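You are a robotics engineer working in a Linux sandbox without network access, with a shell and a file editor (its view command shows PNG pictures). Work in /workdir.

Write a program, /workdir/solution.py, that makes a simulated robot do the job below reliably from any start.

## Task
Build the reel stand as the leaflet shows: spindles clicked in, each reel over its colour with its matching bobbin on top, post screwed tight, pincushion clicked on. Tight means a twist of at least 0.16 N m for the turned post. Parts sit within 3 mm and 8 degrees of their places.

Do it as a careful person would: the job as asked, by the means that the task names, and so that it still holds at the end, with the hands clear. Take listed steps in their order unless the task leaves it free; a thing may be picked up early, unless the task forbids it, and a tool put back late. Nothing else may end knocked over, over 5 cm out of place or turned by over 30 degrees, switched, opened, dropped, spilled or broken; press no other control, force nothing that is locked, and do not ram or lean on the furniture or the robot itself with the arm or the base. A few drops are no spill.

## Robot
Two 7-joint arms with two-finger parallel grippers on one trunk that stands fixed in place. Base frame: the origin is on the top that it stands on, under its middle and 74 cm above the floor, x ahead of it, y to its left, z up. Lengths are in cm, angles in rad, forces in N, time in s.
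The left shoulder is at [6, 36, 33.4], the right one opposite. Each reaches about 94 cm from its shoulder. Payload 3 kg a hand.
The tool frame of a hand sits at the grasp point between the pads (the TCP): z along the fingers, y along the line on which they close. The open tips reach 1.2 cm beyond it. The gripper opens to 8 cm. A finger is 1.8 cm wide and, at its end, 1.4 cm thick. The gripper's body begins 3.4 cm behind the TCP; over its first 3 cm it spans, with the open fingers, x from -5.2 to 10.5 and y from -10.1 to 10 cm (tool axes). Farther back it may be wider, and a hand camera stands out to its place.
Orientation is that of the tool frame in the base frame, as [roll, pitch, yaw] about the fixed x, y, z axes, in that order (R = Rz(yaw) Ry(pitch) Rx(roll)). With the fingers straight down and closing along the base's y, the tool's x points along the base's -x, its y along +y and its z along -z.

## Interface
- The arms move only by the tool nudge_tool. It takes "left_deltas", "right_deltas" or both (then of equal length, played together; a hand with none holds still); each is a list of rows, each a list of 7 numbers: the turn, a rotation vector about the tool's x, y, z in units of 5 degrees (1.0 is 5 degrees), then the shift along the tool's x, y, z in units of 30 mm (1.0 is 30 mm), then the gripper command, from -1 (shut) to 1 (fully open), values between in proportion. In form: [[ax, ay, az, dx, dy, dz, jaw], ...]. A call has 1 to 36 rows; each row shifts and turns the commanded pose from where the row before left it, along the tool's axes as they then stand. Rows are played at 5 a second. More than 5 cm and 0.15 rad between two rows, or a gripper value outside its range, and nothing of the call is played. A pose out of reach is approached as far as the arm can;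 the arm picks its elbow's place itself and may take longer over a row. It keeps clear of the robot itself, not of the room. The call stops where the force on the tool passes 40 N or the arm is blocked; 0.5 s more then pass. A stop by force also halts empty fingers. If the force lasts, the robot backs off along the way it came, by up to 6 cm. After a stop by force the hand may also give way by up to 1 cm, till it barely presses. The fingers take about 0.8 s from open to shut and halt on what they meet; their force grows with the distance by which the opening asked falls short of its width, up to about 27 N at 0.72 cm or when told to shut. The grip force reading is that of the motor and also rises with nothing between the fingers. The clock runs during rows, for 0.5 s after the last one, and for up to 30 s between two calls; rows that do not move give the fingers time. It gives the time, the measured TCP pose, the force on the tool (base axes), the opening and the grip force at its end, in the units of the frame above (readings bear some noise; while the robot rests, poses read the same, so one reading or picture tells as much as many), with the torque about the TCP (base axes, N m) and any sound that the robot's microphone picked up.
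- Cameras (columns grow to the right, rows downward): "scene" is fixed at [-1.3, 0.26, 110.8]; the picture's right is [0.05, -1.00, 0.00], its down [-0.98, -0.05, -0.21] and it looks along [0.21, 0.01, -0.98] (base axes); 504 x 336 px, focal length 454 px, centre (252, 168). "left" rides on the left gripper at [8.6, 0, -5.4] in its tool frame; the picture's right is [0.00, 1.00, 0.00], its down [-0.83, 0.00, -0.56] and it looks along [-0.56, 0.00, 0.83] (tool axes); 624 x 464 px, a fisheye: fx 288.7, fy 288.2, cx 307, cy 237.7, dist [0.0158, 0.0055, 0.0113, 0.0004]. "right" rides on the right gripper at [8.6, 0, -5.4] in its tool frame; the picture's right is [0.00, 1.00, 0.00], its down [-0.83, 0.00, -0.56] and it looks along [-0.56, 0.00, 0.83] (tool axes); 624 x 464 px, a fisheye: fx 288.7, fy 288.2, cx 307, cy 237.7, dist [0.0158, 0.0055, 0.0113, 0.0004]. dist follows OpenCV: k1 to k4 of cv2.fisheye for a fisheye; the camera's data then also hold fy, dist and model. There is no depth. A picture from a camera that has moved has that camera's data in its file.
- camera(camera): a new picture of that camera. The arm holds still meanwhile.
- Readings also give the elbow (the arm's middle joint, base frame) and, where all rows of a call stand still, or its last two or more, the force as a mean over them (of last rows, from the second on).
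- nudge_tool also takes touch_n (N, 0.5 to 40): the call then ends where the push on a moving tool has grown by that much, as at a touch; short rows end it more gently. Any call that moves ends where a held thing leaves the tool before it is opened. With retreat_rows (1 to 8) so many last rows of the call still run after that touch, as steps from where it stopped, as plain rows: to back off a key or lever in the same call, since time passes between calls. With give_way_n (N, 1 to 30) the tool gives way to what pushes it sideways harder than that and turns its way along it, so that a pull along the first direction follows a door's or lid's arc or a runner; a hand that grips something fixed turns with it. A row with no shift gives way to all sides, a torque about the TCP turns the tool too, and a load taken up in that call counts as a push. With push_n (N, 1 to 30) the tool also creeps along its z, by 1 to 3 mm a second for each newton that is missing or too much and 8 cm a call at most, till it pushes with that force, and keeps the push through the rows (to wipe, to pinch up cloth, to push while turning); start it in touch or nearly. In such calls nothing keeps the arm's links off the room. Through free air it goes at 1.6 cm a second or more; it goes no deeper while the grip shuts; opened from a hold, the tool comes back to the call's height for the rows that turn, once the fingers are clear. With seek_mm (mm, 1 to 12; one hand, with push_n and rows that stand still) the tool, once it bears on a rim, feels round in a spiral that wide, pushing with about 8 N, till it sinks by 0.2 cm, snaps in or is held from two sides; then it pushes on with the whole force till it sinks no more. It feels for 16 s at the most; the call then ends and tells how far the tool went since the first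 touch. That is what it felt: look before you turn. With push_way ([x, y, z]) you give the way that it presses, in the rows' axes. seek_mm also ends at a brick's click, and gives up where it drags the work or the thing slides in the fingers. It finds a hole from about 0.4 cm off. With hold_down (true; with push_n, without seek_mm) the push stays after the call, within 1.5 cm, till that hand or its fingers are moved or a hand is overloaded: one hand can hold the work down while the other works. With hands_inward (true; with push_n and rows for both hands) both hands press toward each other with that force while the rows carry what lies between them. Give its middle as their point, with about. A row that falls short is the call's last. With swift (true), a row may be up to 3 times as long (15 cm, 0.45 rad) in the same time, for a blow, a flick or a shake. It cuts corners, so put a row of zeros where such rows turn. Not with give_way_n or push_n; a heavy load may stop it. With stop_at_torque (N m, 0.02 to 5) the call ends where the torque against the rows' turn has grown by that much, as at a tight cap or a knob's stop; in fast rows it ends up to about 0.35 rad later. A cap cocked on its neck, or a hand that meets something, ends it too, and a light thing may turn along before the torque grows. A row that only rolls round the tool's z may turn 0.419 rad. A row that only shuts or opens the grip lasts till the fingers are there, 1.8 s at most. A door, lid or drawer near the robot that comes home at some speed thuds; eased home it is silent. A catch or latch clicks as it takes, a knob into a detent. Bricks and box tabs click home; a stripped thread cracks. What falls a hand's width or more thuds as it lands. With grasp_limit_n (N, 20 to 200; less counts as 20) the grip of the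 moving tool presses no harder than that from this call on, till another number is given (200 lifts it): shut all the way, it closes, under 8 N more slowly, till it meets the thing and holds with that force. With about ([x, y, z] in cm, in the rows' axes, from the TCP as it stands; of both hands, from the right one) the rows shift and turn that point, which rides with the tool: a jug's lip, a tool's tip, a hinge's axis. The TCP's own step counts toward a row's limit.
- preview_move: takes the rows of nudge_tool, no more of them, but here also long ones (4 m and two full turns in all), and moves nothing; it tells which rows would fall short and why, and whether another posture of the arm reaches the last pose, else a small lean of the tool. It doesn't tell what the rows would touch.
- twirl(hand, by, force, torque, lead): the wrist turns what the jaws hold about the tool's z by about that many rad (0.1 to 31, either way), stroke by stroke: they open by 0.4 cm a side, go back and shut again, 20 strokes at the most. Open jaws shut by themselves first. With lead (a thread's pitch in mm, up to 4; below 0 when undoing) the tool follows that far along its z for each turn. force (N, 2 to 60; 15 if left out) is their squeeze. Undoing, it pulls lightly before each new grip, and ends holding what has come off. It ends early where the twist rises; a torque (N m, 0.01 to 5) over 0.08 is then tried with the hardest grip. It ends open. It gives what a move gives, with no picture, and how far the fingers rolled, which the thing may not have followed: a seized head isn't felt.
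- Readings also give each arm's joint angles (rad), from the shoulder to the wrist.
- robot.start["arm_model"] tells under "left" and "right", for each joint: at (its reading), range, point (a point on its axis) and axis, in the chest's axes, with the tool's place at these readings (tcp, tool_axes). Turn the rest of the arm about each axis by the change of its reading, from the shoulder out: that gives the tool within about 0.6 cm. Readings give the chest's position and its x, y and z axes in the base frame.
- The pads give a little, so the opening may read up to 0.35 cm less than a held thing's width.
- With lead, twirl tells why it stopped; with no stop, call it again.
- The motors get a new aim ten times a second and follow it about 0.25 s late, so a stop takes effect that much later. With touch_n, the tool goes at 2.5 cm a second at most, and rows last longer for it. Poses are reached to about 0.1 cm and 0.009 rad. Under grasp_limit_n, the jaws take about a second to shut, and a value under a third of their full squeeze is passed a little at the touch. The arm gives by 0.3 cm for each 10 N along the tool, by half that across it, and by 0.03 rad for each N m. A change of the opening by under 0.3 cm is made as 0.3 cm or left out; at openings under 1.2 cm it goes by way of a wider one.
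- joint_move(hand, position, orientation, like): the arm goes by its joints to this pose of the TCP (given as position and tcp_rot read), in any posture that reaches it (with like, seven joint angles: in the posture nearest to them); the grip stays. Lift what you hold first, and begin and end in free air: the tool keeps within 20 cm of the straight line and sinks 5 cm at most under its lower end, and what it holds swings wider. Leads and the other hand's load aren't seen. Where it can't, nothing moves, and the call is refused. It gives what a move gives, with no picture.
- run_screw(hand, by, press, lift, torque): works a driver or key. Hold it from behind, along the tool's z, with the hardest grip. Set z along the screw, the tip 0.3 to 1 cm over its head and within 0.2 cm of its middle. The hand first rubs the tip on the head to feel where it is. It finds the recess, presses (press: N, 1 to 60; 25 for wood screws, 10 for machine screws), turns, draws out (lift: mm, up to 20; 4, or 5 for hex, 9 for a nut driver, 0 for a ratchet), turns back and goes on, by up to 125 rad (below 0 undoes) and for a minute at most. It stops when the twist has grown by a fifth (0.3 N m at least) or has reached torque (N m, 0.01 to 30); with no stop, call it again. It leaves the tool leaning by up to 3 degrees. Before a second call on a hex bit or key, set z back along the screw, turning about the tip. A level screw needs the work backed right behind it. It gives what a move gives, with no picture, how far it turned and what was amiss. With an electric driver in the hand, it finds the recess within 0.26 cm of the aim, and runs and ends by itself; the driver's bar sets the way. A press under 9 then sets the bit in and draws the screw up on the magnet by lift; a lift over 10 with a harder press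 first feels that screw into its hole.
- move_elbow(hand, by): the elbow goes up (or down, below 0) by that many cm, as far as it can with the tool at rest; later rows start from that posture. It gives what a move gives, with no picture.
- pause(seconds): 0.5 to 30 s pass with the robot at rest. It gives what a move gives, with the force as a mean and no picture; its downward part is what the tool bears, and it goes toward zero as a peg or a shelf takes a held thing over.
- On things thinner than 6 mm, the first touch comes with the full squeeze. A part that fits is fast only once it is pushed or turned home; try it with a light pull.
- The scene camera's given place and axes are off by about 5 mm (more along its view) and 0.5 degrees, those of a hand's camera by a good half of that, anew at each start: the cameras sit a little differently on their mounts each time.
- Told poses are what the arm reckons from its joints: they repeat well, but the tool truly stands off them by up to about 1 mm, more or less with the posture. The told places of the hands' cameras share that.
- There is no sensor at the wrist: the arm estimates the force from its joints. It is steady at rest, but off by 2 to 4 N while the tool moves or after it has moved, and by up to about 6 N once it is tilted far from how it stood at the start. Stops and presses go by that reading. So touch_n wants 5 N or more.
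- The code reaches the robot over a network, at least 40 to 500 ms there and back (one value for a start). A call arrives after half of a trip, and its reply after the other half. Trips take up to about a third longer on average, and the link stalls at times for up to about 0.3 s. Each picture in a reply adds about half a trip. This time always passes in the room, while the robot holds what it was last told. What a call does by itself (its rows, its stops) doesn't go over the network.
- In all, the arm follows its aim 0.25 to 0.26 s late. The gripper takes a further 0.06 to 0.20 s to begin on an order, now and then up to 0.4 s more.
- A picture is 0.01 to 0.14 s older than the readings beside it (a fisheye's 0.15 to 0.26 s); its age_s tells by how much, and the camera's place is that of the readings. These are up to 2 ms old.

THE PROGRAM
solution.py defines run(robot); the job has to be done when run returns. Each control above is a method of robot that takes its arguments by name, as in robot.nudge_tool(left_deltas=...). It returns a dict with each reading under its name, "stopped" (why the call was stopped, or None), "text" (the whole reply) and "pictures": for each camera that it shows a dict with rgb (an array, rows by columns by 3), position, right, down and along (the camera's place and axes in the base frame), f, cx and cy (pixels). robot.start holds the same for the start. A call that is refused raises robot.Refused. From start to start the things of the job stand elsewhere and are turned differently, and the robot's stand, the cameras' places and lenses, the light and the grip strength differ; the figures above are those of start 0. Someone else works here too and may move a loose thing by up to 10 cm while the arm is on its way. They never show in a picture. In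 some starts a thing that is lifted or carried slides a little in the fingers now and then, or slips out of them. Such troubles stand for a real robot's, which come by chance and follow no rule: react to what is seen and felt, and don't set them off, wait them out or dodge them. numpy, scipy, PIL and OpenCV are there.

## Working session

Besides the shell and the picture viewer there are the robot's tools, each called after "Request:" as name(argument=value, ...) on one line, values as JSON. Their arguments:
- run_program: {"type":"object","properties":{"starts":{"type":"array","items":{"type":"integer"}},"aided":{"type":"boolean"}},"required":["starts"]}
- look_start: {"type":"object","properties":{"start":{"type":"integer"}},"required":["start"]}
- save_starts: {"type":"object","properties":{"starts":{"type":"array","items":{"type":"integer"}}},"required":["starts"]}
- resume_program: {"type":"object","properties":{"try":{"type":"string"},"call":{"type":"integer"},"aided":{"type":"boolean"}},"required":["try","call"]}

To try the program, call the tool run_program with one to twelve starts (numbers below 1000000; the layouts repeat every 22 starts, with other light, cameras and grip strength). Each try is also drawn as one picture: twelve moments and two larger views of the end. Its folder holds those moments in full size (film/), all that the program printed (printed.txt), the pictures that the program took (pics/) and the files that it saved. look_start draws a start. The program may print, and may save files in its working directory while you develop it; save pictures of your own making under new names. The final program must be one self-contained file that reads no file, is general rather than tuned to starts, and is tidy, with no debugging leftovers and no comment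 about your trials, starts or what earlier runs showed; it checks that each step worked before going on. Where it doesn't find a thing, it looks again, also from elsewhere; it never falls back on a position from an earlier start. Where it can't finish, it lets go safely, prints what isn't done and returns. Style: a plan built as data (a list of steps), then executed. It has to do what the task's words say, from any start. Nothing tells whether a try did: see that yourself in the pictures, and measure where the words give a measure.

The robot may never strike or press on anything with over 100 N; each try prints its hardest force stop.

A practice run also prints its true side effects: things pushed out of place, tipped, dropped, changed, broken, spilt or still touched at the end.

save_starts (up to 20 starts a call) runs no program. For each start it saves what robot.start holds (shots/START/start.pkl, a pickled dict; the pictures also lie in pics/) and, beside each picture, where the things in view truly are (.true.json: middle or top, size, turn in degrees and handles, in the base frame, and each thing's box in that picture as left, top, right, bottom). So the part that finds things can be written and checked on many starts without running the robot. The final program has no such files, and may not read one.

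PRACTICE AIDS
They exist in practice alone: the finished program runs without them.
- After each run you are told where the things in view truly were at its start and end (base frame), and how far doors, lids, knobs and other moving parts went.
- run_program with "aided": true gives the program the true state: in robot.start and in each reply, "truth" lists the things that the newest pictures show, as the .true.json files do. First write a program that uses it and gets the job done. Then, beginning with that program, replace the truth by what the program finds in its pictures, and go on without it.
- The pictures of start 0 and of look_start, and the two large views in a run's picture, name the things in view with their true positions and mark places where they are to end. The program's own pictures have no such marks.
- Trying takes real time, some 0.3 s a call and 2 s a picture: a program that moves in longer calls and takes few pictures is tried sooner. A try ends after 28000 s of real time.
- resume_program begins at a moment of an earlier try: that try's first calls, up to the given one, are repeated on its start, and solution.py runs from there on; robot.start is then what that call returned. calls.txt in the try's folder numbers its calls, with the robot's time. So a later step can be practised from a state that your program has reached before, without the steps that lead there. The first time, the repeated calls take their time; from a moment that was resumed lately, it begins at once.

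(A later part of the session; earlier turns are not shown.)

Request:
run_program(starts=[72,73,79,81,83,62,63,64,65,70,76,77])

```text
start 72: the program ran to its end; ended at 1154 s after 1611 calls; force stops 0; side effects: none; picture: runs/035_start72/film.png
truly, at the start (base frame, cm): stepped base middle [22.2, -0.6, 2.4], turned -64.0 degrees; red reel middle [32.6, 25.8, 2.3], turned 173.0 degrees; red bobbin middle [14.2, -28.1, 0.6], turned -157.0 degrees; yellow reel middle [12.3, 18.9, 2.3], turned 154.0 degrees; yellow bobbin middle [26.7, -34.7, 0.6], turned 165.0 degrees; green reel middle [21.9, 35.4, 2.3], turned 157.0 degrees; green bobbin middle [15.1, -19.8, 0.6], turned 149.0 degrees; blue reel middle [32.2, 35.5, 2.3], turned 149.0 degrees; blue bobbin middle [25.4, -27.5, 0.6], turned 147.0 degrees; purple reel middle [22.0, 20.0, 2.3], turned 157.0 degrees; purple bobbin middle [20.2, -29.8, 0.6], turned 162.0 degrees; pink reel middle [24.1, 29.0, 2.3], turned 163.0 degrees; pink bobbin middle [21.8, -18.8, 0.6], turned -170.0 degrees; spindle middle [31.8, -19.9, 5.4], turned -175.0 degrees; spindle middle [32.2, -24.1, 5.4], turned -175.0 degrees; spindle middle [32.5, -28.3, 5.4], turned -175.0 degrees
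truly, at the end (base frame, cm): stepped base middle [22.7, -0.2, 2.4], turned -66.0 degrees; red reel middle [21.4, 10.3, 8.3], turned 178.0 degrees; red bobbin middle [14.2, -28.1, 0.6], turned -157.0 degrees; yellow reel middle [23.7, 4.8, 8.3], turned -173.0 degrees; yellow bobbin middle [23.8, 4.8, 11.1], turned 175.0 degrees; green reel middle [26.1, -0.7, 8.3], turned -58.0 degrees; green bobbin middle [26.2, -0.6, 11.1], turned 171.0 degrees; blue reel middle [32.2, 35.5, 2.3], turned 149.0 degrees; blue bobbin middle [25.4, -27.5, 0.6], turned 147.0 degrees; purple reel middle [22.0, 20.0, 2.3], turned 157.0 degrees; purple bobbin middle [14.0, -14.3, 0.6], turned -90.0 degrees; pink reel middle [24.1, 29.0, 2.3], turned 163.0 degrees; pink bobbin middle [44.1, -33.9, 0.6], turned -160.0 degrees; spindle middle [20.7, -3.0, 5.8], turned -161.0 degrees; spindle middle [18.3, 2.5, 5.8], turned -161.0 degrees; spindle middle [15.9, 8.0, 5.8], turned -169.0 degrees
green reel on its spindle: the right arm did not get where it was sent
yellow reel on its spindle: the base is not where it was
red bobbin on its spindle: the hand met something on its way to the purple bobbin
red bobbin on its spindle: no hand can get at the red bobbin
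red bobbin on its spindle: no hand can get at the red bobbin
red bobbin on its spindle: no hand can get at the red bobbin
red bobbin on its spindle: no hand can get at the red bobbin
red bobbin on its spindle: no hand can get at the red bobbin
red bobbin on its spindle: no hand can get at the red bobbin
red bobbin on its spindle: no hand can get at the red bobbin
Not done: red bobbin on its spindle; pink reel on its spindle; purple reel on its spindle; blue reel on its spindle; pink bobbin on its spindle; purple bobbin on its spindle; blue bobbin on its spindle; post set on the stud; post screwed tight; pincushion clicked onto the post; all parts seen at their places

start 73: the program ran to its end; ended at 1380 s after 1283 calls; force stops 0; side effects: none; picture: runs/035_start73/film.png
truly, at the start (base frame, cm): stepped base middle [30.2, 1.0, 2.4], turned -106.0 degrees; red reel middle [14.9, 12.7, 2.3], turned -177.0 degrees; red bobbin middle [19.0, -34.6, 0.6], turned -155.0 degrees; yellow reel middle [16.8, 5.7, 2.3], turned -161.0 degrees; yellow bobbin middle [26.9, -35.4, 0.6], turned -159.0 degrees; green reel middle [22.0, 35.9, 2.3], turned -164.0 degrees; green bobbin middle [14.4, -18.7, 0.6], turned -164.0 degrees; blue reel middle [30.3, 35.3, 2.3], turned 153.0 degrees; blue bobbin middle [28.2, -29.0, 0.6], turned 160.0 degrees; purple reel middle [24.2, 20.3, 2.3], turned -178.0 degrees; purple bobbin middle [16.3, -29.9, 0.6], turned 154.0 degrees; pink reel middle [21.1, 30.6, 2.3], turned -179.0 degrees; pink bobbin middle [19.2, -18.0, 0.6], turned 178.0 degrees; spindle middle [34.4, -22.0, 5.4], turned 176.0 degrees; spindle middle [34.1, -26.2, 5.4], turned 176.0 degrees; spindle middle [33.8, -30.4, 5.4], turned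 176.0 degrees
truly, at the end (base frame, cm): stepped base middle [30.2, 0.9, 2.4], turned -106.0 degrees; red reel middle [35.8, 9.9, 8.3], turned 153.0 degrees; red bobbin middle [35.8, 9.9, 11.1], turned -174.0 degrees; yellow reel middle [34.2, 4.1, 8.3], turned 172.0 degrees; yellow bobbin middle [34.2, 4.2, 11.1], turned -169.0 degrees; green reel middle [32.5, -1.7, 8.3], turned 133.0 degrees; green bobbin middle [32.5, -1.6, 11.1], turned -140.0 degrees; blue reel middle [30.1, 11.6, 5.9], turned -175.0 degrees; blue bobbin middle [30.1, 11.6, 8.7], turned -112.0 degrees; purple reel middle [28.5, 5.9, 5.9], turned -154.0 degrees; purple bobbin middle [28.4, 5.8, 8.7], turned -173.0 degrees; pink reel middle [26.9, 0.1, 5.9], turned 68.0 degrees; pink bobbin middle [26.8, 0.0, 8.7], turned 179.0 degrees; spindle middle [35.9, 9.9, 8.2], turned -162.0 degrees; spindle middle [34.2, 4.2, 8.2], turned -170.0 degrees; spindle middle [32.6, -1.6, 8.2], turned -177.0 degrees
red bobbin on its spindle: the red bobbin is not where it was
The reel stand is built.

start 79: the program ran to its end; ended at 611 s after 561 calls; force stops 0; side effects: none; picture: runs/035_start79/film.png
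truly, at the start (base frame, cm): stepped base middle [26.8, 0.2, 2.4], turned -90.0 degrees; red reel middle [32.3, 26.2, 2.3], turned -174.0 degrees; red bobbin middle [13.8, -18.4, 0.6], turned -156.0 degrees; yellow reel middle [14.3, 19.7, 2.3], turned 160.0 degrees; yellow bobbin middle [25.9, -34.9, 0.6], turned 150.0 degrees; green reel middle [28.0, 37.8, 2.3], turned -170.0 degrees; green bobbin middle [9.4, -13.1, 0.6], turned 160.0 degrees; blue reel middle [22.7, 31.4, 2.3], turned -173.0 degrees; blue bobbin middle [26.9, -25.8, 0.6], turned 168.0 degrees; purple reel middle [29.9, 17.8, 2.3], turned -179.0 degrees; purple bobbin middle [15.4, -27.6, 0.6], turned 141.0 degrees; pink reel middle [23.9, 21.0, 2.3], turned -160.0 degrees; pink bobbin middle [16.0, -11.9, 0.6], turned -159.0 degrees; spindle middle [31.8, -18.5, 5.4], turned -176.0 degrees; spindle middle [32.0, -22.7, 5.4], turned -176.0 degrees; spindle middle [32.3, -26.9, 5.4], turned -176.0 degrees
truly, at the end (base frame, cm): stepped base middle [26.8, 0.2, 2.4], turned -90.0 degrees; red reel middle [29.8, 10.5, 8.3], turned 151.0 degrees; red bobbin middle [13.8, -18.4, 0.6], turned -156.0 degrees; yellow reel middle [29.8, 4.5, 8.3], turned 135.0 degrees; yellow bobbin middle [25.9, -34.9, 0.6], turned 150.0 degrees; green reel middle [29.9, -1.5, 8.3], turned 165.0 degrees; green bobbin middle [29.9, -1.6, 11.1], turned -180.0 degrees; blue reel middle [22.7, 31.4, 2.3], turned -173.0 degrees; blue bobbin middle [26.9, -25.8, 0.6], turned 168.0 degrees; purple reel middle [29.9, 17.8, 2.3], turned -179.0 degrees; purple bobbin middle [15.4, -27.6, 0.6], turned 141.0 degrees; pink reel middle [23.9, 21.0, 2.3], turned -160.0 degrees; pink bobbin middle [16.0, -11.9, 0.6], turned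 -159.0 degrees; spindle middle [23.8, -1.6, 5.8], turned -153.0 degrees; spindle middle [23.8, 4.4, 5.8], turned -153.0 degrees; spindle middle [23.8, 10.4, 5.8], turned -146.0 degrees
yellow bobbin on its spindle: the hand met something on its way to the yellow bobbin
yellow bobbin on its spindle: the hand met something on its way to the yellow bobbin
yellow bobbin on its spindle: the hand met something on its way to the yellow bobbin
yellow bobbin on its spindle: the left arm did not get where it was sent
yellow bobbin on its spindle: the left arm did not get where it was sent
yellow bobbin on its spindle: the hand met something on its way to the yellow bobbin
yellow bobbin on its spindle: the left arm did not get where it was sent
yellow bobbin on its spindle: the left arm did not get where it was sent
hands clear: the left arm did not get where it was sent
hands clear: the left arm did not get where it was sent
hands clear: the left arm did not get where it was sent
hands clear: the left arm did not get where it was sent
hands clear: the left arm did not get where it was sent
Not done: yellow bobbin on its spindle; red bobbin on its spindle; pink reel on its spindle; purple reel on its spindle; blue reel on its spindle; pink bobbin on its spindle; purple bobbin on its spindle; blue bobbin on its spindle; post set on the stud; post screwed tight; pincushion clicked onto the post; all parts seen at their places

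start 81: the program ran to its end; ended at 1382 s after 1082 calls; force stops 0; side effects: none; picture: runs/035_start81/film.png
truly, at the start (base frame, cm): stepped base middle [30.8, -1.9, 2.4], turned -109.0 degrees; red reel middle [20.7, 17.4, 2.3], turned -166.0 degrees; red bobbin middle [19.9, -28.5, 0.6], turned 157.0 degrees; yellow reel middle [26.4, 17.0, 2.3], turned -149.0 degrees; yellow bobbin middle [18.4, -22.9, 0.6], turned -165.0 degrees; green reel middle [27.8, 34.9, 2.3], turned 174.0 degrees; green bobbin middle [22.6, -20.4, 0.6], turned 159.0 degrees; blue reel middle [33.5, 37.1, 2.3], turned 153.0 degrees; blue bobbin middle [30.6, -28.2, 0.6], turned -151.0 degrees; purple reel middle [35.1, 17.1, 2.3], turned 161.0 degrees; purple bobbin middle [14.3, -26.8, 0.6], turned -169.0 degrees; pink reel middle [17.7, 24.9, 2.3], turned -171.0 degrees; pink bobbin middle [25.4, -24.7, 0.6], turned 152.0 degrees; spindle middle [39.8, -21.3, 5.4], turned 165.0 degrees; spindle middle [38.7, -25.3, 5.4], turned 165.0 degrees; spindle middle [37.6, -29.4, 5.4], turned 165.0 degrees
truly, at the end (base frame, cm): stepped base middle [30.7, -2.0, 2.4], turned -110.0 degrees; red reel middle [37.0, 6.6, 8.3], turned 171.0 degrees; red bobbin middle [37.0, 6.6, 11.1], turned -129.0 degrees; yellow reel middle [34.9, 1.0, 8.3], turned 160.0 degrees; yellow bobbin middle [34.9, 1.0, 11.1], turned -97.0 degrees; green reel middle [32.9, -4.6, 8.3], turned 172.0 degrees; green bobbin middle [32.9, -4.6, 11.1], turned 165.0 degrees; blue reel middle [31.3, 8.6, 5.9], turned 173.0 degrees; blue bobbin middle [31.3, 8.7, 8.7], turned -94.0 degrees; purple reel middle [29.3, 3.1, 5.9], turned 93.0 degrees; purple bobbin middle [29.4, 3.1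, 8.7], turned 95.0 degrees; pink reel middle [27.3, -2.6, 5.9], turned 66.0 degrees; pink bobbin middle [27.3, -2.6, 8.7], turned 125.0 degrees; spindle middle [27.3, -2.6, 5.8], turned 116.0 degrees; spindle middle [29.4, 3.1, 5.8], turned -146.0 degrees; spindle middle [31.4, 8.7, 5.8], turned -143.0 degrees
The reel stand is built.

start 83: the program ran to its end; ended at 1436 s after 895 calls; force stops 0; side effects: none; picture: runs/035_start83/film.png
truly, at the start (base frame, cm): stepped base middle [31.9, -1.8, 2.4], turned -96.0 degrees; red reel middle [42.0, 26.7, 2.3], turned 178.0 degrees; red bobbin middle [18.7, -31.1, 0.6], turned -175.0 degrees; yellow reel middle [12.4, 10.0, 2.3], turned -180.0 degrees; yellow bobbin middle [24.0, -36.0, 0.6], turned -153.0 degrees; green reel middle [15.8, 27.0, 2.3], turned 169.0 degrees; green bobbin middle [19.4, -18.0, 0.6], turned 156.0 degrees; blue reel middle [29.6, 33.5, 2.3], turned -156.0 degrees; blue bobbin middle [29.1, -28.4, 0.6], turned -168.0 degrees; purple reel middle [30.6, 18.3, 2.3], turned 150.0 degrees; purple bobbin middle [24.0, -25.0, 0.6], turned -160.0 degrees; pink reel middle [23.7, 25.2, 2.3], turned 147.0 degrees; pink bobbin middle [20.9, -13.0, 0.6], turned 156.0 degrees; spindle middle [38.6, -21.4, 5.4], turned 179.0 degrees; spindle middle [38.5, -25.6, 5.4], turned 179.0 degrees; spindle middle [38.5, -29.8, 5.4], turned 179.0 degrees
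truly, at the end (base frame, cm): stepped base middle [32.0, -1.8, 2.4], turned -96.0 degrees; red reel middle [36.0, 8.0, 8.3], turned 95.0 degrees; red bobbin middle [36.0, 8.0, 11.1], turned -116.0 degrees; yellow reel middle [35.4, 2.0, 8.3], turned 166.0 degrees; yellow bobbin middle [35.4, 2.1, 11.1], turned -115.0 degrees; green reel middle [34.7, -3.9, 8.3], turned 119.0 degrees; green bobbin middle [34.7, -3.9, 11.1], turned 179.0 degrees; blue reel middle [30.1, 8.6, 5.9], turned -128.0 degrees; blue bobbin middle [30.1, 8.7, 8.7], turned -116.0 degrees; purple reel middle [29.5, 2.7, 5.9], turned 178.0 degrees; purple bobbin middle [29.4, 2.7, 8.7], turned 148.0 degrees; pink reel middle [28.9, -3.2, 5.9], turned 58.0 degrees; pink bobbin middle [28.8, -3.2, 8.7], turned -177.0 degrees; spindle middle [36.1, 8.0, 8.2], turned -163.0 degrees; spindle middle [35.4, 2.1, 8.2], turned -170.0 degrees; spindle middle [34.8, -3.9, 8.2], turned -178.0 degrees
yellow reel on its spindle: the yellow reel is not where it was
The reel stand is built.

start 62: the program ran to its end; ended at 1341 s after 799 calls; force stops 0; side effects: none; picture: runs/035_start62/film.png
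truly, at the start (base frame, cm): stepped base middle [35.9, 0.1, 2.4], turned -104.0 degrees; red reel middle [21.1, 12.2, 2.3], turned 179.0 degrees; red bobbin middle [25.9, -33.6, 0.6], turned 153.0 degrees; yellow reel middle [25.2, 19.1, 2.3], turned 151.0 degrees; yellow bobbin middle [30.1, -32.0, 0.6], turned -178.0 degrees; green reel middle [19.7, 33.6, 2.3], turned 170.0 degrees; green bobbin middle [22.7, -19.7, 0.6], turned -158.0 degrees; blue reel middle [34.7, 27.8, 2.3], turned 176.0 degrees; blue bobbin middle [18.4, -12.7, 0.6], turned 167.0 degrees; purple reel middle [37.2, 22.0, 2.3], turned 152.0 degrees; pink reel middle [14.6, 13.9, 2.3], turned 173.0 degrees; pink bobbin middle [29.7, -22.8, 0.6], turned 171.0 degrees; spindle middle [35.7, -24.7, 5.4], turned -152.0 degrees; spindle middle [37.7, -28.4, 5.4], turned -152.0 degrees; spindle middle [39.6, -32.1, 5.4], turned -152.0 degrees; spindle middle [39.4, -22.7, 5.4], turned -152.0 degrees
truly, at the end (base frame, cm): stepped base middle [35.9, 0.1, 2.4], turned -104.0 degrees; red reel middle [41.2, 9.3, 8.3], turned 152.0 degrees; red bobbin middle [41.2, 9.3, 11.1], turned -172.0 degrees; yellow reel middle [39.8, 3.5, 8.3], turned 136.0 degrees; yellow bobbin middle [39.8, 3.5, 11.1], turned -155.0 degrees; green reel middle [38.3, -2.3, 8.3], turned 60.0 degrees; green bobbin middle [38.3, -2.3, 11.1], turned -139.0 degrees; blue reel middle [35.4, 10.8, 5.9], turned -146.0 degrees; blue bobbin middle [35.4, 10.8, 8.7], turned -143.0 degrees; purple reel middle [34.0, 5.0, 5.9], turned -176.0 degrees; purple bobbin middle [33.9, 5.0, 8.7], turned 109.0 degrees; pink reel middle [32.5, -0.9, 5.9], turned 69.0 degrees; pink bobbin middle [32.5, -0.9, 8.7], turned -178.0 degrees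; spindle middle [32.5, -0.9, 5.8], turned -147.0 degrees; spindle middle [34.0, 5.0, 5.8], turned -140.0 degrees; spindle middle [35.4, 10.8, 5.8], turned -132.0 degrees
The reel stand is built.

start 63: the program ran to its end; ended at 1723 s after 891 calls; force stops 0; side effects: none; picture: runs/035_start63/film.png
truly, at the start (base frame, cm): stepped base middle [25.1, 0.5, 2.4], turned -97.0 degrees; red reel middle [31.6, 23.9, 2.3], turned 177.0 degrees; red bobbin middle [18.8, -34.8, 0.6], turned 158.0 degrees; yellow reel middle [20.0, 19.2, 2.3], turned -154.0 degrees; yellow bobbin middle [35.6, -34.8, 0.6], turned -159.0 degrees; green reel middle [20.2, 29.2, 2.3], turned 150.0 degrees; green bobbin middle [23.9, -18.6, 0.6], turned -146.0 degrees; blue reel middle [33.4, 29.8, 2.3], turned 150.0 degrees; blue bobbin middle [33.8, -22.7, 0.6], turned -175.0 degrees; purple reel middle [41.9, 7.9, 2.3], turned 166.0 degrees; purple bobbin middle [35.5, -26.9, 0.6], turned -175.0 degrees; pink reel middle [25.5, 24.4, 2.3], turned -178.0 degrees; pink bobbin middle [27.1, -23.7, 0.6], turned -174.0 degrees; spindle middle [43.3, -22.4, 5.4], turned -178.0 degrees; spindle middle [43.5, -26.6, 5.4], turned -178.0 degrees; spindle middle [43.7, -30.8, 5.4], turned -178.0 degrees
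truly, at the end (base frame, cm): stepped base middle [25.1, 0.6, 2.4], turned -97.0 degrees; red reel middle [29.4, 10.3, 8.3], turned 158.0 degrees; red bobbin middle [29.4, 10.3, 11.1], turned 171.0 degrees; yellow reel middle [28.6, 4.4, 8.3], turned -178.0 degrees; yellow bobbin middle [28.6, 4.4, 11.1], turned -143.0 degrees; green reel middle [27.9, -1.6, 8.3], turned 22.0 degrees; green bobbin middle [27.8, -1.6, 11.1], turned -172.0 degrees; blue reel middle [23.5, 11.0, 5.9], turned -176.0 degrees; blue bobbin middle [23.4, 11.1, 8.7], turned -122.0 degrees; purple reel middle [22.8, 5.1, 5.9], turned -61.0 degrees; purple bobbin middle [22.7, 5.1, 8.7], turned 128.0 degrees; pink reel middle [21.9, -0.8, 5.9], turned 95.0 degrees; pink bobbin middle [21.9, -0.8, 8.7], turned 164.0 degrees; spindle middle [21.9, -0.8, 5.8], turned -159.0 degrees; spindle middle [22.7, 5.2, 5.8], turned -152.0 degrees; spindle middle [23.5, 11.1, 5.8], turned -145.0 degrees
green bobbin on its spindle: the green bobbin is not where it was
pink reel on its spindle: the pink reel is not in the fingers
The reel stand is built.

start 64: the program ran to its end; ended at 1382 s after 978 calls; force stops 0; side effects: none; picture: runs/035_start64/film.png
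truly, at the start (base frame, cm): stepped base middle [28.7, -1.6, 2.4], turned -109.0 degrees; red reel middle [42.9, 14.5, 2.3], turned -174.0 degrees; red bobbin middle [35.2, -22.1, 0.6], turned -143.0 degrees; yellow reel middle [16.8, 19.3, 2.3], turned -177.0 degrees; yellow bobbin middle [36.8, -33.9, 0.6], turned 145.0 degrees; green reel middle [21.6, 34.4, 2.3], turned -170.0 degrees; green bobbin middle [14.0, -14.8, 0.6], turned -169.0 degrees; blue reel middle [28.2, 32.7, 2.3], turned 162.0 degrees; blue bobbin middle [28.4, -26.5, 0.6], turned -159.0 degrees; purple reel middle [31.3, 23.2, 2.3], turned 171.0 degrees; purple bobbin middle [14.2, -24.2, 0.6], turned 163.0 degrees; pink reel middle [21.0, 27.8, 2.3], turned -163.0 degrees; pink bobbin middle [23.4, -21.1, 0.6], turned 156.0 degrees; spindle middle [44.9, -20.6, 5.4], turned -148.0 degrees; spindle middle [47.1, -24.2, 5.4], turned -148.0 degrees; spindle middle [49.3, -27.7, 5.4], turned -148.0 degrees
truly, at the end (base frame, cm): stepped base middle [28.7, -1.5, 2.4], turned -109.0 degrees; red reel middle [34.9, 7.1, 8.3], turned 65.0 degrees; red bobbin middle [34.9, 7.1, 11.1], turned -130.0 degrees; yellow reel middle [32.9, 1.5, 8.3], turned 177.0 degrees; yellow bobbin middle [32.9, 1.5, 11.1], turned 162.0 degrees; green reel middle [30.9, -4.1, 8.3], turned 17.0 degrees; green bobbin middle [31.0, -4.1, 11.1], turned -149.0 degrees; blue reel middle [29.2, 9.2, 5.9], turned 174.0 degrees; blue bobbin middle [29.3, 9.1, 8.7], turned -122.0 degrees; purple reel middle [27.3, 3.5, 5.9], turned -148.0 degrees; purple bobbin middle [27.3, 3.5, 8.7], turned -125.0 degrees; pink reel middle [25.3, -2.2, 5.9], turned 85.0 degrees; pink bobbin middle [25.3, -2.2, 8.7], turned 138.0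 degrees; spindle middle [35.0, 7.2, 8.2], turned -134.0 degrees; spindle middle [33.0, 1.5, 8.2], turned -145.0 degrees; spindle middle [31.0, -4.2, 8.2], turned -150.0 degrees
The reel stand is built.

start 65: the program ran to its end; ended at 1497 s after 928 calls; force stops 0; side effects: none; picture: runs/035_start65/film.png
truly, at the start (base frame, cm): stepped base middle [24.6, -0.5, 2.4], turned -91.0 degrees; red reel middle [35.4, 22.4, 2.3], turned -140.0 degrees; yellow reel middle [14.2, 13.9, 2.3], turned -163.0 degrees; yellow bobbin middle [22.8, -30.2, 0.6], turned -171.0 degrees; green reel middle [11.3, 20.0, 2.3], turned 144.0 degrees; green bobbin middle [12.9, -20.8, 0.6], turned 152.0 degrees; blue reel middle [25.8, 34.8, 2.3], turned -158.0 degrees; blue bobbin middle [15.1, -26.3, 0.6], turned -156.0 degrees; purple reel middle [29.2, 19.2, 2.3], turned 166.0 degrees; purple bobbin middle [17.3, -20.0, 0.6], turned 153.0 degrees; pink reel middle [19.8, 20.7, 2.3], turned -155.0 degrees; pink bobbin middle [13.5, -7.4, 0.6], turned -144.0 degrees; spindle middle [31.9, -25.3, 5.4], turned 175.0 degrees; spindle middle [31.6, -29.5, 5.4], turned 175.0 degrees; spindle middle [31.3, -33.7, 5.4], turned 175.0 degrees; spindle middle [36.1, -25.7, 5.4], turned 175.0 degrees
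truly, at the end (base frame, cm): stepped base middle [24.6, -0.5, 2.4], turned -91.0 degrees; red reel middle [27.8, 9.6, 8.3], turned -119.0 degrees; red bobbin middle [27.8, 9.7, 11.1], turned 171.0 degrees; yellow reel middle [27.6, 3.7, 8.3], turned -180.0 degrees; yellow bobbin middle [27.7, 3.7, 11.1], turned 168.0 degrees; green reel middle [27.5, -2.3, 8.3], turned 125.0 degrees; green bobbin middle [27.5, -2.3, 11.1], turned 178.0 degrees; blue reel middle [21.8, 9.7, 5.9], turned -120.0 degrees; blue bobbin middle [21.8, 9.8, 8.7], turned -132.0 degrees; purple reel middle [21.7, 3.8, 5.9], turned -137.0 degrees; purple bobbin middle [21.7, 3.8, 8.7], turned 108.0 degrees; pink reel middle [21.6, -2.2, 5.9], turned 100.0 degrees; pink bobbin middle [21.5, -2.2, 8.7], turned -94.0 degrees; spindle middle [27.8, 9.7, 8.2], turned -169.0 degrees; spindle middle [27.7, 3.7, 8.2], turned -177.0 degrees; spindle middle [27.6, -2.3, 8.2], turned 177.0 degrees
The reel stand is built.

start 70: the program ran to its end; ended at 1249 s after 869 calls; force stops 0; side effects: none; picture: runs/035_start70/film.png
truly, at the start (base frame, cm): stepped base middle [33.9, 0.1, 2.4], turned -97.0 degrees; red reel middle [33.7, 25.6, 2.3], turned 159.0 degrees; red bobbin middle [16.8, -30.8, 0.6], turned 165.0 degrees; yellow bobbin middle [30.1, -34.9, 0.6], turned -164.0 degrees; green reel middle [29.0, 37.4, 2.3], turned 180.0 degrees; green bobbin middle [16.2, -17.1, 0.6], turned 178.0 degrees; blue reel middle [30.5, 31.5, 2.3], turned -171.0 degrees; blue bobbin middle [28.5, -26.5, 0.6], turned -169.0 degrees; purple reel middle [20.7, 11.1, 2.3], turned -173.0 degrees; purple bobbin middle [25.7, -18.0, 0.6], turned -159.0 degrees; pink reel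 middle [16.2, 26.2, 2.3], turned -157.0 degrees; pink bobbin middle [21.5, -23.5, 0.6], turned -153.0 degrees; spindle middle [35.9, -24.7, 5.4], turned -172.0 degrees; spindle middle [36.4, -28.8, 5.4], turned -172.0 degrees; spindle middle [37.0, -33.0, 5.4], turned -172.0 degrees; spindle middle [40.0, -24.1, 5.4], turned -172.0 degrees
truly, at the end (base frame, cm): stepped base middle [33.9, 0.1, 2.4], turned -97.0 degrees; red reel middle [38.1, 9.9, 8.3], turned 143.0 degrees; red bobbin middle [38.1, 9.9, 11.1], turned -125.0 degrees; yellow reel middle [37.4, 4.0, 8.3], turned 112.0 degrees; yellow bobbin middle [37.4, 3.9, 11.1], turned -141.0 degrees; green reel middle [36.6, -2.0, 8.3], turned 154.0 degrees; green bobbin middle [36.6, -2.0, 11.1], turned -161.0 degrees; blue reel middle [32.2, 10.6, 5.9], turned -137.0 degrees; blue bobbin middle [32.2, 10.6, 8.7], turned -114.0 degrees; purple reel middle [31.5, 4.7, 5.9], turned -123.0 degrees; purple bobbin middle [31.5, 4.7, 8.7], turned 143.0 degrees; pink reel middle [30.7, -1.3, 5.9], turned 80.0 degrees; pink bobbin middle [30.7, -1.2, 8.7], turned -168.0 degrees; spindle middle [30.7, -1.2, 5.8], turned -144.0 degrees; spindle middle [31.5, 4.7, 5.8], turned -143.0 degrees; spindle middle [32.2, 10.7, 5.8], turned -137.0 degrees
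The reel stand is built.

start 76: the program ran to its end; ended at 1456 s after 871 calls; force stops 0; side effects: none; picture: runs/035_start76/film.png
truly, at the start (base frame, cm): stepped base middle [34.5, -0.2, 2.4], turned -73.0 degrees; red reel middle [33.4, 25.6, 2.3], turned -177.0 degrees; red bobbin middle [16.9, -20.7, 0.6], turned 174.0 degrees; yellow reel middle [16.7, 17.7, 2.3], turned 161.0 degrees; yellow bobbin middle [21.2, -30.0, 0.6], turned -171.0 degrees; green reel middle [20.7, 35.3, 2.3], turned -175.0 degrees; green bobbin middle [13.8, -7.1, 0.6], turned 147.0 degrees; blue reel middle [30.9, 31.6, 2.3], turned 167.0 degrees; blue bobbin middle [30.0, -29.8, 0.6], turned 161.0 degrees; purple reel middle [33.5, 20.2, 2.3], turned -173.0 degrees; purple bobbin middle [13.5, -25.2, 0.6], turned -149.0 degrees; pink reel middle [24.0, 26.2, 2.3], turned 167.0 degrees; pink bobbin middle [19.7, -7.7, 0.6], turned -145.0 degrees; spindle middle [37.2, -24.5, 5.4], turned -154.0 degrees; spindle middle [39.0, -28.3, 5.4], turned -154.0 degrees; spindle middle [40.9, -32.1, 5.4], turned -154.0 degrees
truly, at the end (base frame, cm): stepped base middle [34.5, -0.1, 2.4], turned -73.0 degrees; red reel middle [34.3, 10.5, 8.3], turned 169.0 degrees; red bobbin middle [34.3, 10.6, 11.1], turned -149.0 degrees; yellow reel middle [36.1, 4.9, 8.3], turned 136.0 degrees; yellow bobbin middle [36.1, 4.8, 11.1], turned -68.0 degrees; green reel middle [37.9, -0.8, 8.3], turned 98.0 degrees; green bobbin middle [37.9, -0.9, 11.1], turned -179.0 degrees; blue reel middle [28.6, 8.8, 5.9], turned 34.0 degrees; blue bobbin middle [28.6, 8.8, 8.7], turned 124.0 degrees; purple reel middle [30.4, 3.1, 5.9], turned -32.0 degrees; purple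 bobbin middle [30.4, 3.1, 8.7], turned -167.0 degrees; pink reel middle [32.3, -2.6, 5.9], turned 98.0 degrees; pink bobbin middle [32.2, -2.6, 8.7], turned -138.0 degrees; spindle middle [34.4, 10.6, 8.2], turned -129.0 degrees; spindle middle [36.1, 4.9, 8.2], turned -136.0 degrees; spindle middle [37.9, -0.9, 8.2], turned -137.0 degrees
The reel stand is built.

start 77: the program ran to its end; ended at 1630 s after 1282 calls; force stops 0; side effects: ss cushion is still touched; picture: runs/035_start77/film.png
truly, at the start (base frame, cm): stepped base middle [27.9, -0.2, 2.4], turned -97.0 degrees; red reel middle [29.9, 26.3, 2.3], turned 157.0 degrees; red bobbin middle [19.7, -30.0, 0.6], turned -165.0 degrees; yellow reel middle [11.2, 9.9, 2.3], turned -177.0 degrees; yellow bobbin middle [24.6, -32.7, 0.6], turned 166.0 degrees; green reel middle [13.2, 20.1, 2.3], turned 153.0 degrees; green bobbin middle [9.6, -18.3, 0.6], turned 180.0 degrees; blue reel middle [18.6, 32.1, 2.3], turned -174.0 degrees; blue bobbin middle [16.5, -18.2, 0.6], turned 155.0 degrees; purple reel middle [31.8, 20.5, 2.3], turned -153.0 degrees; purple bobbin middle [14.7, -23.3, 0.6], turned -170.0 degrees; pink reel middle [22.5, 23.3, 2.3], turned -147.0 degrees; pink bobbin middle [24.4, -20.9, 0.6], turned 169.0 degrees; spindle middle [30.9, -21.0, 5.4], turned -180.0 degrees; spindle middle [30.9, -25.2, 5.4], turned -180.0 degrees; spindle middle [31.0, -29.4, 5.4], turned -180.0 degrees
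truly, at the end (base frame, cm): stepped base middle [53.5, 18.5, 2.4], turned -142.0 degrees; red reel middle [62.8, 22.4, 8.3], turned 78.0 degrees; red bobbin middle [15.9, 9.9, 0.6], turned -5.0 degrees; yellow reel middle [58.6, 18.9, 8.3], turned -155.0 degrees; yellow bobbin middle [58.6, 18.9, 11.1], turned 145.0 degrees; green reel middle [53.9, 15.2, 8.3], turned 80.0 degrees; green bobbin middle [53.9, 15.1, 11.1], turned -100.0 degrees; blue reel middle [18.6, 32.1, 2.3], turned -174.0 degrees; blue bobbin middle [16.5, -18.2, 0.6], turned 155.0 degrees; purple reel middle [31.8, 27.1, 2.3], turned -167.0 degrees; purple bobbin middle [14.7, -23.3, 0.6], turned -170.0 degrees; pink reel middle [22.5, 23.3, 2.3], turned -147.0 degrees; pink bobbin middle [24.4, -20.9, 0.6], turned 169.0 degrees; spindle middle [63.4, 22.6, 8.2], turned 148.0 degrees; spindle middle [58.7, 18.8, 8.2], turned 145.0 degrees; spindle middle [54.0, 15.1, 8.2], turned 140.0 degrees
red bobbin on its spindle: not at its place: red reel
red reel on its spindle: the purple reel is not where it was
red reel on its spindle: the red reel is not where it was
red reel on its spindle: the red reel is not where it was
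red reel on its spindle: the red reel has shifted
red reel on its spindle: the red reel has shifted
red reel on its spindle: the red reel is not in the fingers
red reel on its spindle: the hand met something on its way to the red reel
red reel on its spindle: the red reel is not where it was
Not done: red reel on its spindle; red bobbin on its spindle; pink reel on its spindle; purple reel on its spindle; blue reel on its spindle; pink bobbin on its spindle; purple bobbin on its spindle; blue bobbin on its spindle; post set on the stud; post screwed tight; pincushion clicked onto the post; all parts seen at their places
```

```bash
cd /workdir; for s in 72 79 77; do ls runs/035_start$s | tr '\n' ' '; ls runs/035_start$s/pics | wc -l; done; mkdir -p data/r035; for s in 72 79 77; do cp -r runs/035_start$s data/r035/s$s; done; grep -v '^   \[' runs/035_start77/log.txt | sed -n '/DONE yellow bobbin/,$p' | head -120
```

```text
calls.txt film film.png held0.pkl held1.pkl log.txt pics printed.txt solution.py under2.pkl under3.pkl 200
calls.txt film film.png held0.pkl log.txt pics printed.txt solution.py under1.pkl 160
calls.txt dump10.pkl dump11.pkl dump12.pkl dump13.pkl dump14.pkl dump15.pkl dump16.pkl dump17.pkl dump18.pkl dump19.pkl dump20.pkl dump21.pkl dump22.pkl dump23.pkl dump24.pkl dump25.pkl dump26.pkl dump27.pkl dump28.pkl dump29.pkl dump3.pkl dump30.pkl dump31.pkl dump4.pkl dump5.pkl dump6.pkl dump7.pkl dump8.pkl dump9.pkl film film.png log.txt pics printed.txt solution.py under0.pkl under1.pkl under2.pkl 424
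DONE yellow bobbin on its spindle
confirm red bobbin [ 0.05  0.07 -0.  ] 0.9
take red bobbin left tilt 0.3 slant 0.3 [-0.    -0.     1.557] yaw -2.09 room 2.05 strain 0.87 gap 10.87 w 3.7800000000000002
confirm red bobbin [ 0.03 -0.03 -0.  ] 0.72
set down red bobbin [16. 10.  0.] tilt 0.0 slant 0.3020040985645639
held [ 0.483 -0.     1.504] [-0.204  0.087  0.092] [-0.289 -0.001 -0.957] 1.0
confirm red bobbin [ 0.11 -0.05 -0.  ] 0.9
take red bobbin right tilt 0.0 slant 0.0 [0.  0.  1.4] yaw 2.09 room 1.41 strain 0.0 gap 22.12 w 3.7800000000000002
confirm red bobbin [ 0.01 -0.08 -0.  ] 0.89
confirm base [-0.05 -0.04  0.03] 0.78
held [ 0.041 -0.     1.4  ] [-0.207  0.042  0.082] [ 0.013  0.    -1.   ] 1.0
confirm base [-0.   -0.   -0.02] 0.78
engaged at [ 0.03 -0.01  0.16] (0, 0)
dump under 2 red reel [32.116  9.541  5.994]
sits red reel [-0.03  0.05 -0.  ] 0.28
confirm base [-0.   -0.03 -0.01] 0.68
sits red reel [-0.04  0.06  0.02] 0.29
confirm base [-0.01 -0.09 -0.01] 0.78
sits red reel [-0.46  0.14 -0.9 ] 0.33
confirm base [-0.12 -0.13  0.01] 0.72
sits red reel [-0.23 -0.02  0.26] 0.32
TROUBLE red bobbin on its spindle not at its place: red reel
dump dump 3 red reel [31.9    9.318  5.99 ]
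RECOVER red reel [31.9    9.318  0.   ] 4 0.537612552043677 (array([36.224, 25.565,  4.148]), array([-0.107,  0.683,  0.722])) 0.537612552043677
dump dump 4 red reel [31.9    9.318  5.99 ]
RECOVER red reel [41.  0.  0.] 4 0.5065474703794197 (array([36.224, 25.565,  4.148]), array([-0.107,  0.683,  0.722])) 0.537612552043677
dump dump 5 red reel [31.9    9.318  5.99 ]
RECOVER red reel [41. 22.  0.] 4 0.4217388483627044 (array([36.224, 25.565,  4.148]), array([-0.107,  0.683,  0.722])) 0.537612552043677
dump dump 6 red reel [31.9    9.318  5.99 ]
RECOVER red reel [19.  0.  0.] 4 0.23653934053582473 (array([36.224, 25.565,  4.148]), array([-0.107,  0.683,  0.722])) 0.537612552043677
dump dump 7 red reel [31.9    9.318  5.99 ]
RECOVER red reel [19. 22.  0.] 0 0.23653934053582473 (array([36.224, 25.565,  4.148]), array([-0.107,  0.683,  0.722])) 0.537612552043677
dump dump 8 red reel [31.9    9.318  5.99 ]
RECOVER red reel [ 41. -22.   0.] 4 0.32025861692657476 (array([36.224, 25.565,  4.148]), array([-0.107,  0.683,  0.722])) 0.537612552043677
dump dump 9 red reel [31.9    9.318  5.99 ]
RECOVER red reel [ 19. -22.   0.] 1 0.32025861692657476 (array([36.224, 25.565,  4.148]), array([-0.107,  0.683,  0.722])) 0.537612552043677
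find purple reel 1 11.0 [32.01 26.74 -0.  ] [0.18 6.15 0.  ] 0.75
set down red bobbin [16. 10.  0.] tilt 0.0 slant -0.004000390943138414
held [0.041 0.042 1.4  ] [-0.178  0.036  0.048] [ 0.017  0.    -1.   ] 1.0
ROOM red reel [['red pincushion', 'purple reel'], ['red pincushion', 'purple reel'], ['red pincushion', 'purple reel'], ['purple reel'], ['red pincushion', 'purple reel'], ['red pincushion', 'purple reel'], ['red pincushion', 'purple reel'], ['red pincushion', 'purple reel'], ['red pincushion', 'purple reel'], ['red pincushion', 'purple reel'], ['red pincushion', 'purple reel'], ['red pincushion', 'purple reel']]
confirm purple reel [-0.2  0.3  0. ] 0.81
find post 1 11.0 [43.93 27.15 -0.  ] [2.92 6.57 0.  ] 0.71
take purple reel right tilt -0.0 slant -0.0 [0.  0.  4.2] yaw 2.88 room 1.21 strain 0.5 gap 22.03 w 4.6
confirm purple reel [-0.01 -0.05  0.  ] 0.37
find purple reel 1 12.0 [31.07 27.01 -0.  ] [-0.74 -0.02 -0.  ] 0.32
TROUBLE red reel on its spindle the purple reel is not where it was
dump dump 10 purple reel [31.805 27.039 -0.   ]
RECOVER purple reel [31.805 27.039  0.   ] 4 0.8299732071649185 (array([31.802, 27.043,  2.187]), array([-0., -0.,  1.])) 0.8299732071649185
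confirm red reel [0. 0. 0.] 0.0
TROUBLE red reel on its spindle the red reel is not where it was
dump dump 11 red reel [35.982 27.103  5.773]
RECOVER red reel [35.982 27.103  0.   ] 4 0.6122857570648194 (array([37.609, 30.904,  1.924]), array([ 0.248, -0.968, -0.034])) 0.6122857570648194
dump dump 12 red reel [35.982 27.103  5.773]
RECOVER red reel [41. 22.  0.] 4 0.6158042937517166 (array([37.419, 31.209,  1.978]), array([-0.407,  0.871,  0.276])) 0.6158042937517166
dump dump 13 red reel [35.982 27.103  5.773]
RECOVER red reel [19. 22.  0.] 4 0.4910585883510106 (array([37.419, 31.209,  1.978]), array([-0.407,  0.871,  0.276])) 0.6158042937517166
dump dump 14 red reel [35.982 27.103  5.773]
RECOVER red reel [41.  0.  0.] 4 0.05 (array([37.419, 31.209,  1.978]), array([-0.407,  0.871,  0.276])) 0.6158042937517166
dump dump 15 red reel [35.982 27.103  5.773]
RECOVER red reel [19.  0.  0.] 4 0.3229981080256903 (array([37.419, 31.209,  1.978]), array([-0.407,  0.871,  0.276])) 0.6158042937517166
dump dump 16 red reel [35.982 27.103  5.773]
RECOVER red reel [ 41. -22.   0.] 4 0.46475795975514533 (array([37.419, 31.209,  1.978]), array([-0.407,  0.871,  0.276])) 0.6158042937517166
dump dump 17 red reel [35.982 27.103  5.773]
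RECOVER red reel [ 19. -22.   0.] 1 0.46475795975514533 (array([37.419, 31.209,  1.978]), array([-0.407,  0.871,  0.276])) 0.6158042937517166
confirm red reel [ 0.99  0.   -0.  ] 0.44
find post 1 11.0 [48.22 34.39 -0.  ] [ 4.29  7.24 -0.  ] 0.82
take red reel left tilt 0.55 slant -0.74 [-0.062  0.156  3.976] yaw -1.18 room 1.31 strain 0.97 gap 19.64 w 4.6
confirm red reel [-0.63 -0.19  0.  ] 0.11
TROUBLE red reel on its spindle the red reel is not where it was
dump dump 18 red reel [39.32  29.251  1.356]
RECOVER red reel [39.32  29.251  0.   ] 4 0.6030074149370194 (array([37.554, 31.021,  1.749]), array([-0.58 ,  0.811,  0.084])) 0.6030074149370194
dump dump 19 red reel [39.32  29.251  1.356]
RECOVER red reel [41. 22.  0.] 4 0.6056434452533722 (array([37.813, 31.016,  2.217]), array([ 0.892,  0.444, -0.086])) 0.6056434452533722
dump dump 20 red reel [39.32  29.251  1.356]
RECOVER red reel [19. 22.  0.] 2 0.6326494753360749 (array([34.981, 30.956,  5.599]), array([0.65 , 0.516, 0.558])) 0.6326494753360749
dump dump 21 red reel [39.32  29.251  1.356]
RECOVER red reel [41.  0.  0.] 4 0.05 (array([34.981, 30.956,  5.599]), array([0.65 , 0.516, 0.558])) 0.6326494753360749
dump dump 22 red reel [39.32  29.251  1.356]
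RECOVER red reel [19.  0.  0.] 4 0.3361520069027753 (array([34.981, 30.956,  5.599]), array([0.65 , 0.516, 0.558])) 0.6326494753360749
dump dump 23 red reel [39.32  29.251  1.356]
RECOVER red reel [ 41. -22.   0.] 4 0.38358732474953705 (array([34.981, 30.956,  5.599]), array([0.65 , 0.516, 0.558])) 0.6326494753360749
dump dump 24 red reel [39.32  29.251  1.356]
RECOVER red reel [ 19. -22.   0.] 0 0.38358732474953705 (array([34.981, 30.956,  5.599]), array([0.65 , 0.516, 0.558])) 0.6326494753360749
confirm red reel [ 1.88 -0.15 -0.  ] 0.44
TROUBLE red reel on its spindle the red reel has shifted
confirm red reel [ 1.08  0.48 -0.  ] 0.5
TROUBLE red reel on its spindle the red reel has shifted
confirm red reel [-0.06  0.03 -0.  ] 0.49
take red reel left tilt -0.9 slant 0.07 [0.173 0.229 4.61 ] yaw 0.79 room 0.91 strain 0.0 gap 28.54 w 4.6
confirm red reel [ 0.42 -0.11 -0.  ] 0.49
TROUBLE red reel on its spindle the red reel is not in the fingers
dump dump 25 red reel [37.246 29.635  4.32 ]
RECOVER red reel [37.246 29.635  0.   ] 4 0.5913823336362839 (array([37.786, 30.921,  2.198]), array([ 0.514, -0.847, -0.135])) 0.5913823336362839
dump dump 26 red reel [37.246 29.635  4.32 ]
RECOVER red reel [41. 22.  0.] 4 0.6056007981300354 (array([37.79 , 31.038,  2.219]), array([ 0.899,  0.43 , -0.086])) 0.6056007981300354
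dump dump 27 red reel [37.246 29.635  4.32 ]
RECOVER red reel [19. 22.  0.] 4 0.5067411082386962 (array([37.79 , 31.038,  2.219]), array([ 0.899,  0.43 , -0.086])) 0.6056007981300354
dump dump 28 red reel [37.246 29.635  4.32 ]
RECOVER red reel [41.  0.  0.] 4 0.05 (array([37.79 , 31.038,  2.219]), array([ 0.899,  0.43 , -0.086])) 0.6056007981300354
dump dump 29 red reel [37.246 29.635  4.32 ]
RECOVER red reel [19.  0.  0.] 4 0.3428084413956592 (array([37.79 , 31.038,  2.219]), array([ 0.899,  0.43 , -0.086])) 0.6056007981300354
dump dump 30 red reel [37.246 29.635  4.32 ]
RECOVER red reel [ 41. -22.   0.] 4 0.3547468984829226 (array([37.79 , 31.038,  2.219]), array([ 0.899,  0.43 , -0.086])) 0.6056007981300354
dump dump 31 red reel [37.246 29.635  4.32 ]
RECOVER red reel [ 19. -22.   0.] 4 0.05 (array([37.79 , 31.038,  2.219]), array([ 0.899,  0.43 , -0.086])) 0.6056007981300354
confirm red reel [-0.37 -0.1  -0.  ] 0.61
take red reel left tilt -0.4 slant 1.26 [0.  0.  3.4] yaw 0.52 room 0.44 strain 0.0 gap 26.84 w 4.6
confirm red reel [ 0.26 -0.1   0.  ] 0.58
TROUBLE red reel on its spindle the hand met something on its way to the red reel
confirm red reel [0. 0. 0.] 0.0
TROUBLE red reel on its spindle the red reel is not where it was
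DONE hands clear
```

```bash
cd /workdir; sed -n '/DONE green bobbin/,$p' runs/035_start79/log.txt | cut -c1-330 | head -70
```

```text
DONE green bobbin on its spindle
   [540.1] l [ 29.26 -29.93  15.71] err [-0.18  0.03  0.  ] f [-0.9  0.   0.9] tz -0.08 w 3.78   
confirm yellow bobbin [-0.06 -0.07  0.  ] 0.88
   [547.7] l [ 26.   -34.91   3.84] err [ 0.04 -0.07  0.04] f [-0.2 -0.4  1.3] tz -0.09 w 3.78 {'touch_n': 12}  
take yellow bobbin left tilt -0.0 slant 0.0 [ 0.  -0.   1.4] yaw -2.09 room 3.86 strain 0.83 gap 11.86 w 3.7800000000000002
confirm yellow bobbin [0.03 0.07 0.  ] 0.84
   [550.2] l [ 26.   -34.91   3.55] err [ 0.07 -0.06  0.32] f [-1.6  0.1 -0.1] tz -0.15 w 3.78   
   [551.0] l [ 26.01 -34.9    3.55] err [ 0.08 -0.05  2.15] f [-1.5  0.1 -0.2] tz -0.15 w 3.78 {'touch_n': 8}  
TROUBLE yellow bobbin on its spindle the hand met something on its way to the yellow bobbin
   [552.9] l [ 29.34 -30.04  15.5 ] err [-0.13  0.01 -0.2 ] f [-1.6 -0.4  0.3] tz -0.05 w 3.78   
   [554.1] l [ 29.52 -30.    15.81] err [ 0.1  -0.04  0.1 ] f [-0.7 -0.1  0.1] tz -0.07 w 3.78   
confirm yellow bobbin [ 0.   -0.01  0.  ] 0.86
   [561.7] l [ 25.95 -34.81   3.77] err [ 0.02  0.04 -0.03] f [-1.5 -1.2  1.7] tz -0.1 w 3.78 {'touch_n': 12}  
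take yellow bobbin left tilt -0.0 slant -0.0 [0.  0.  1.4] yaw -2.09 room 3.85 strain 0.84 gap 11.83 w 3.7800000000000002
confirm yellow bobbin [-0.03 -0.04  0.  ] 0.86
   [564.2] l [ 25.92 -34.89   3.43] err [0.01 0.   0.24] f [-1.2 -0.5  2. ] tz 0.03 w 3.78   
   [565.0] l [ 25.92 -34.89   3.43] err [0.01 0.   2.03] f [-1.2 -0.5  1.8] tz 0.03 w 3.78 {'touch_n': 8}  
TROUBLE yellow bobbin on its spindle the hand met something on its way to the yellow bobbin
   [566.9] l [ 29.37 -29.9   15.68] err [-0.04  0.11 -0.03] f [-1.7 -0.7  0.3] tz -0.04 w 3.78   
   [568.1] l [ 29.41 -30.02  15.7 ] err [ 0.01 -0.01 -0.  ] f [-0.8 -0.7  0.7] tz 0.03 w 3.78   
confirm yellow bobbin [0.04 0.   0.  ] 0.87
   [575.7] l [ 25.95 -34.9    3.8 ] err [ 0.04 -0.01 -0.  ] f [ 0.5 -0.7  1.9] tz -0.06 w 3.78 {'touch_n': 12}  
take yellow bobbin left tilt -0.0 slant -0.0 [ 0.  -0.   1.4] yaw -2.09 room 3.86 strain 0.84 gap 11.79 w 3.7800000000000002
confirm yellow bobbin [-0.02 -0.    0.  ] 0.86
   [578.3] l [ 25.89 -34.96   3.51] err [-0.03 -0.07  0.28] f [-0.1 -0.7  0.9] tz -0.11 w 3.78   
   [579.1] l [ 25.89 -34.95   3.51] err [-0.03 -0.06  2.11] f [-0.4 -0.5  1.2] tz -0.11 w 3.78 {'touch_n': 8}  
TROUBLE yellow bobbin on its spindle the hand met something on its way to the yellow bobbin
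   [580.4] l [ 25.85 -34.87   5.15] err [ -0.04   0.08 -10.56] f [-1.8  0.2 -0.9] tz -0.03 w 3.78   
TROUBLE yellow bobbin on its spindle the left arm did not get where it was sent
   [581.6] l [ 25.9  -34.91   5.63] err [  0.05  -0.04 -10.07] f [-1.1 -0.6  0.4] tz -0.07 w 3.78   
TROUBLE yellow bobbin on its spindle the left arm did not get where it was sent
   [583.5] l [ 29.38 -30.08  15.31] err [-0.01 -0.05 -0.4 ] f [-0.9 -0.1 -0.4] tz -0.11 w 3.78   
   [584.8] l [ 29.42 -29.96  15.72] err [0.01 0.05 0.01] f [-0.8 -0.2 -0.1] tz -0.04 w 3.78   
confirm yellow bobbin [-0.   -0.04  0.  ] 0.85
   [592.3] l [ 25.87 -34.94   3.73] err [-0.05 -0.05 -0.07] f [-1.7  0.3 -0.1] tz 0.0 w 3.78 {'touch_n': 12}  
take yellow bobbin left tilt -0.0 slant -0.0 [0.  0.  1.4] yaw -2.09 room 3.86 strain 0.84 gap 11.81 w 3.7800000000000002
confirm yellow bobbin [0.01 0.03 0.  ] 0.86
   [594.8] l [ 25.95 -34.87   3.32] err [0.02 0.04 0.17] f [ 0.4 -0.4  0.6] tz -0.03 w 3.78   
   [595.6] l [ 25.97 -34.87   3.21] err [0.04 0.04 1.81] f [-0.4 -0.1  0.3] tz -0.01 w 3.78 {'touch_n': 8}  
TROUBLE yellow bobbin on its spindle the hand met something on its way to the yellow bobbin
   [596.9] l [ 25.94 -34.86   4.19] err [ -0.03   0.01 -11.52] f [-0.8 -1.1  0.1] tz 0.02 w 3.78   
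TROUBLE yellow bobbin on its spindle the left arm did not get where it was sent
   [598.1] l [ 25.95 -34.85   4.63] err [  0.01   0.01 -11.08] f [-0.5 -0.1  0.3] tz 0.04 w 3.78   
TROUBLE yellow bobbin on its spindle the left arm did not get where it was sent
   [599.2] l [ 25.94 -34.85   4.81] err [ -0.01   0.   -10.9 ] f [-1.  -0.5  0.6] tz 0.05 w 3.78   
TROUBLE hands clear the left arm did not get where it was sent
   [600.3] l [ 25.95 -34.85   5.1 ] err [  0.01   0.   -10.61] f [-0.4 -0.2  0.6] tz 0.05 w 3.78   
TROUBLE hands clear the left arm did not get where it was sent
   [601.3] l [ 25.93 -34.85   5.45] err [ -0.02   0.   -10.26] f [-0.6 -0.5  0.6] tz 0.01 w 3.78   
TROUBLE hands clear the left arm did not get where it was sent
   [602.4] l [ 25.96 -34.89   5.61] err [  0.03  -0.04 -10.1 ] f [-0.6 -0.3  0.8] tz -0.03 w 3.78   
TROUBLE hands clear the left arm did not get where it was sent
   [603.5] l [ 25.96 -34.9    5.87] err [ 0.   -0.01 -9.84] f [-0.6 -0.2  1.2] tz -0.07 w 3.78   
TROUBLE hands clear the left arm did not get where it was sent
   [605.5] l [ 29.33 -29.96  15.71] err [-0.12  0.06  0.  ] f [-0.1 -0.3 -0.2] tz -0.02 w 3.78   
   [610.8] l [39.62 51.96 42.37] err [-0.38 -0.04  0.37] f [-0.7  0.2  1.3] tz 0.07 w 3.78   
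DONE hands clear
```

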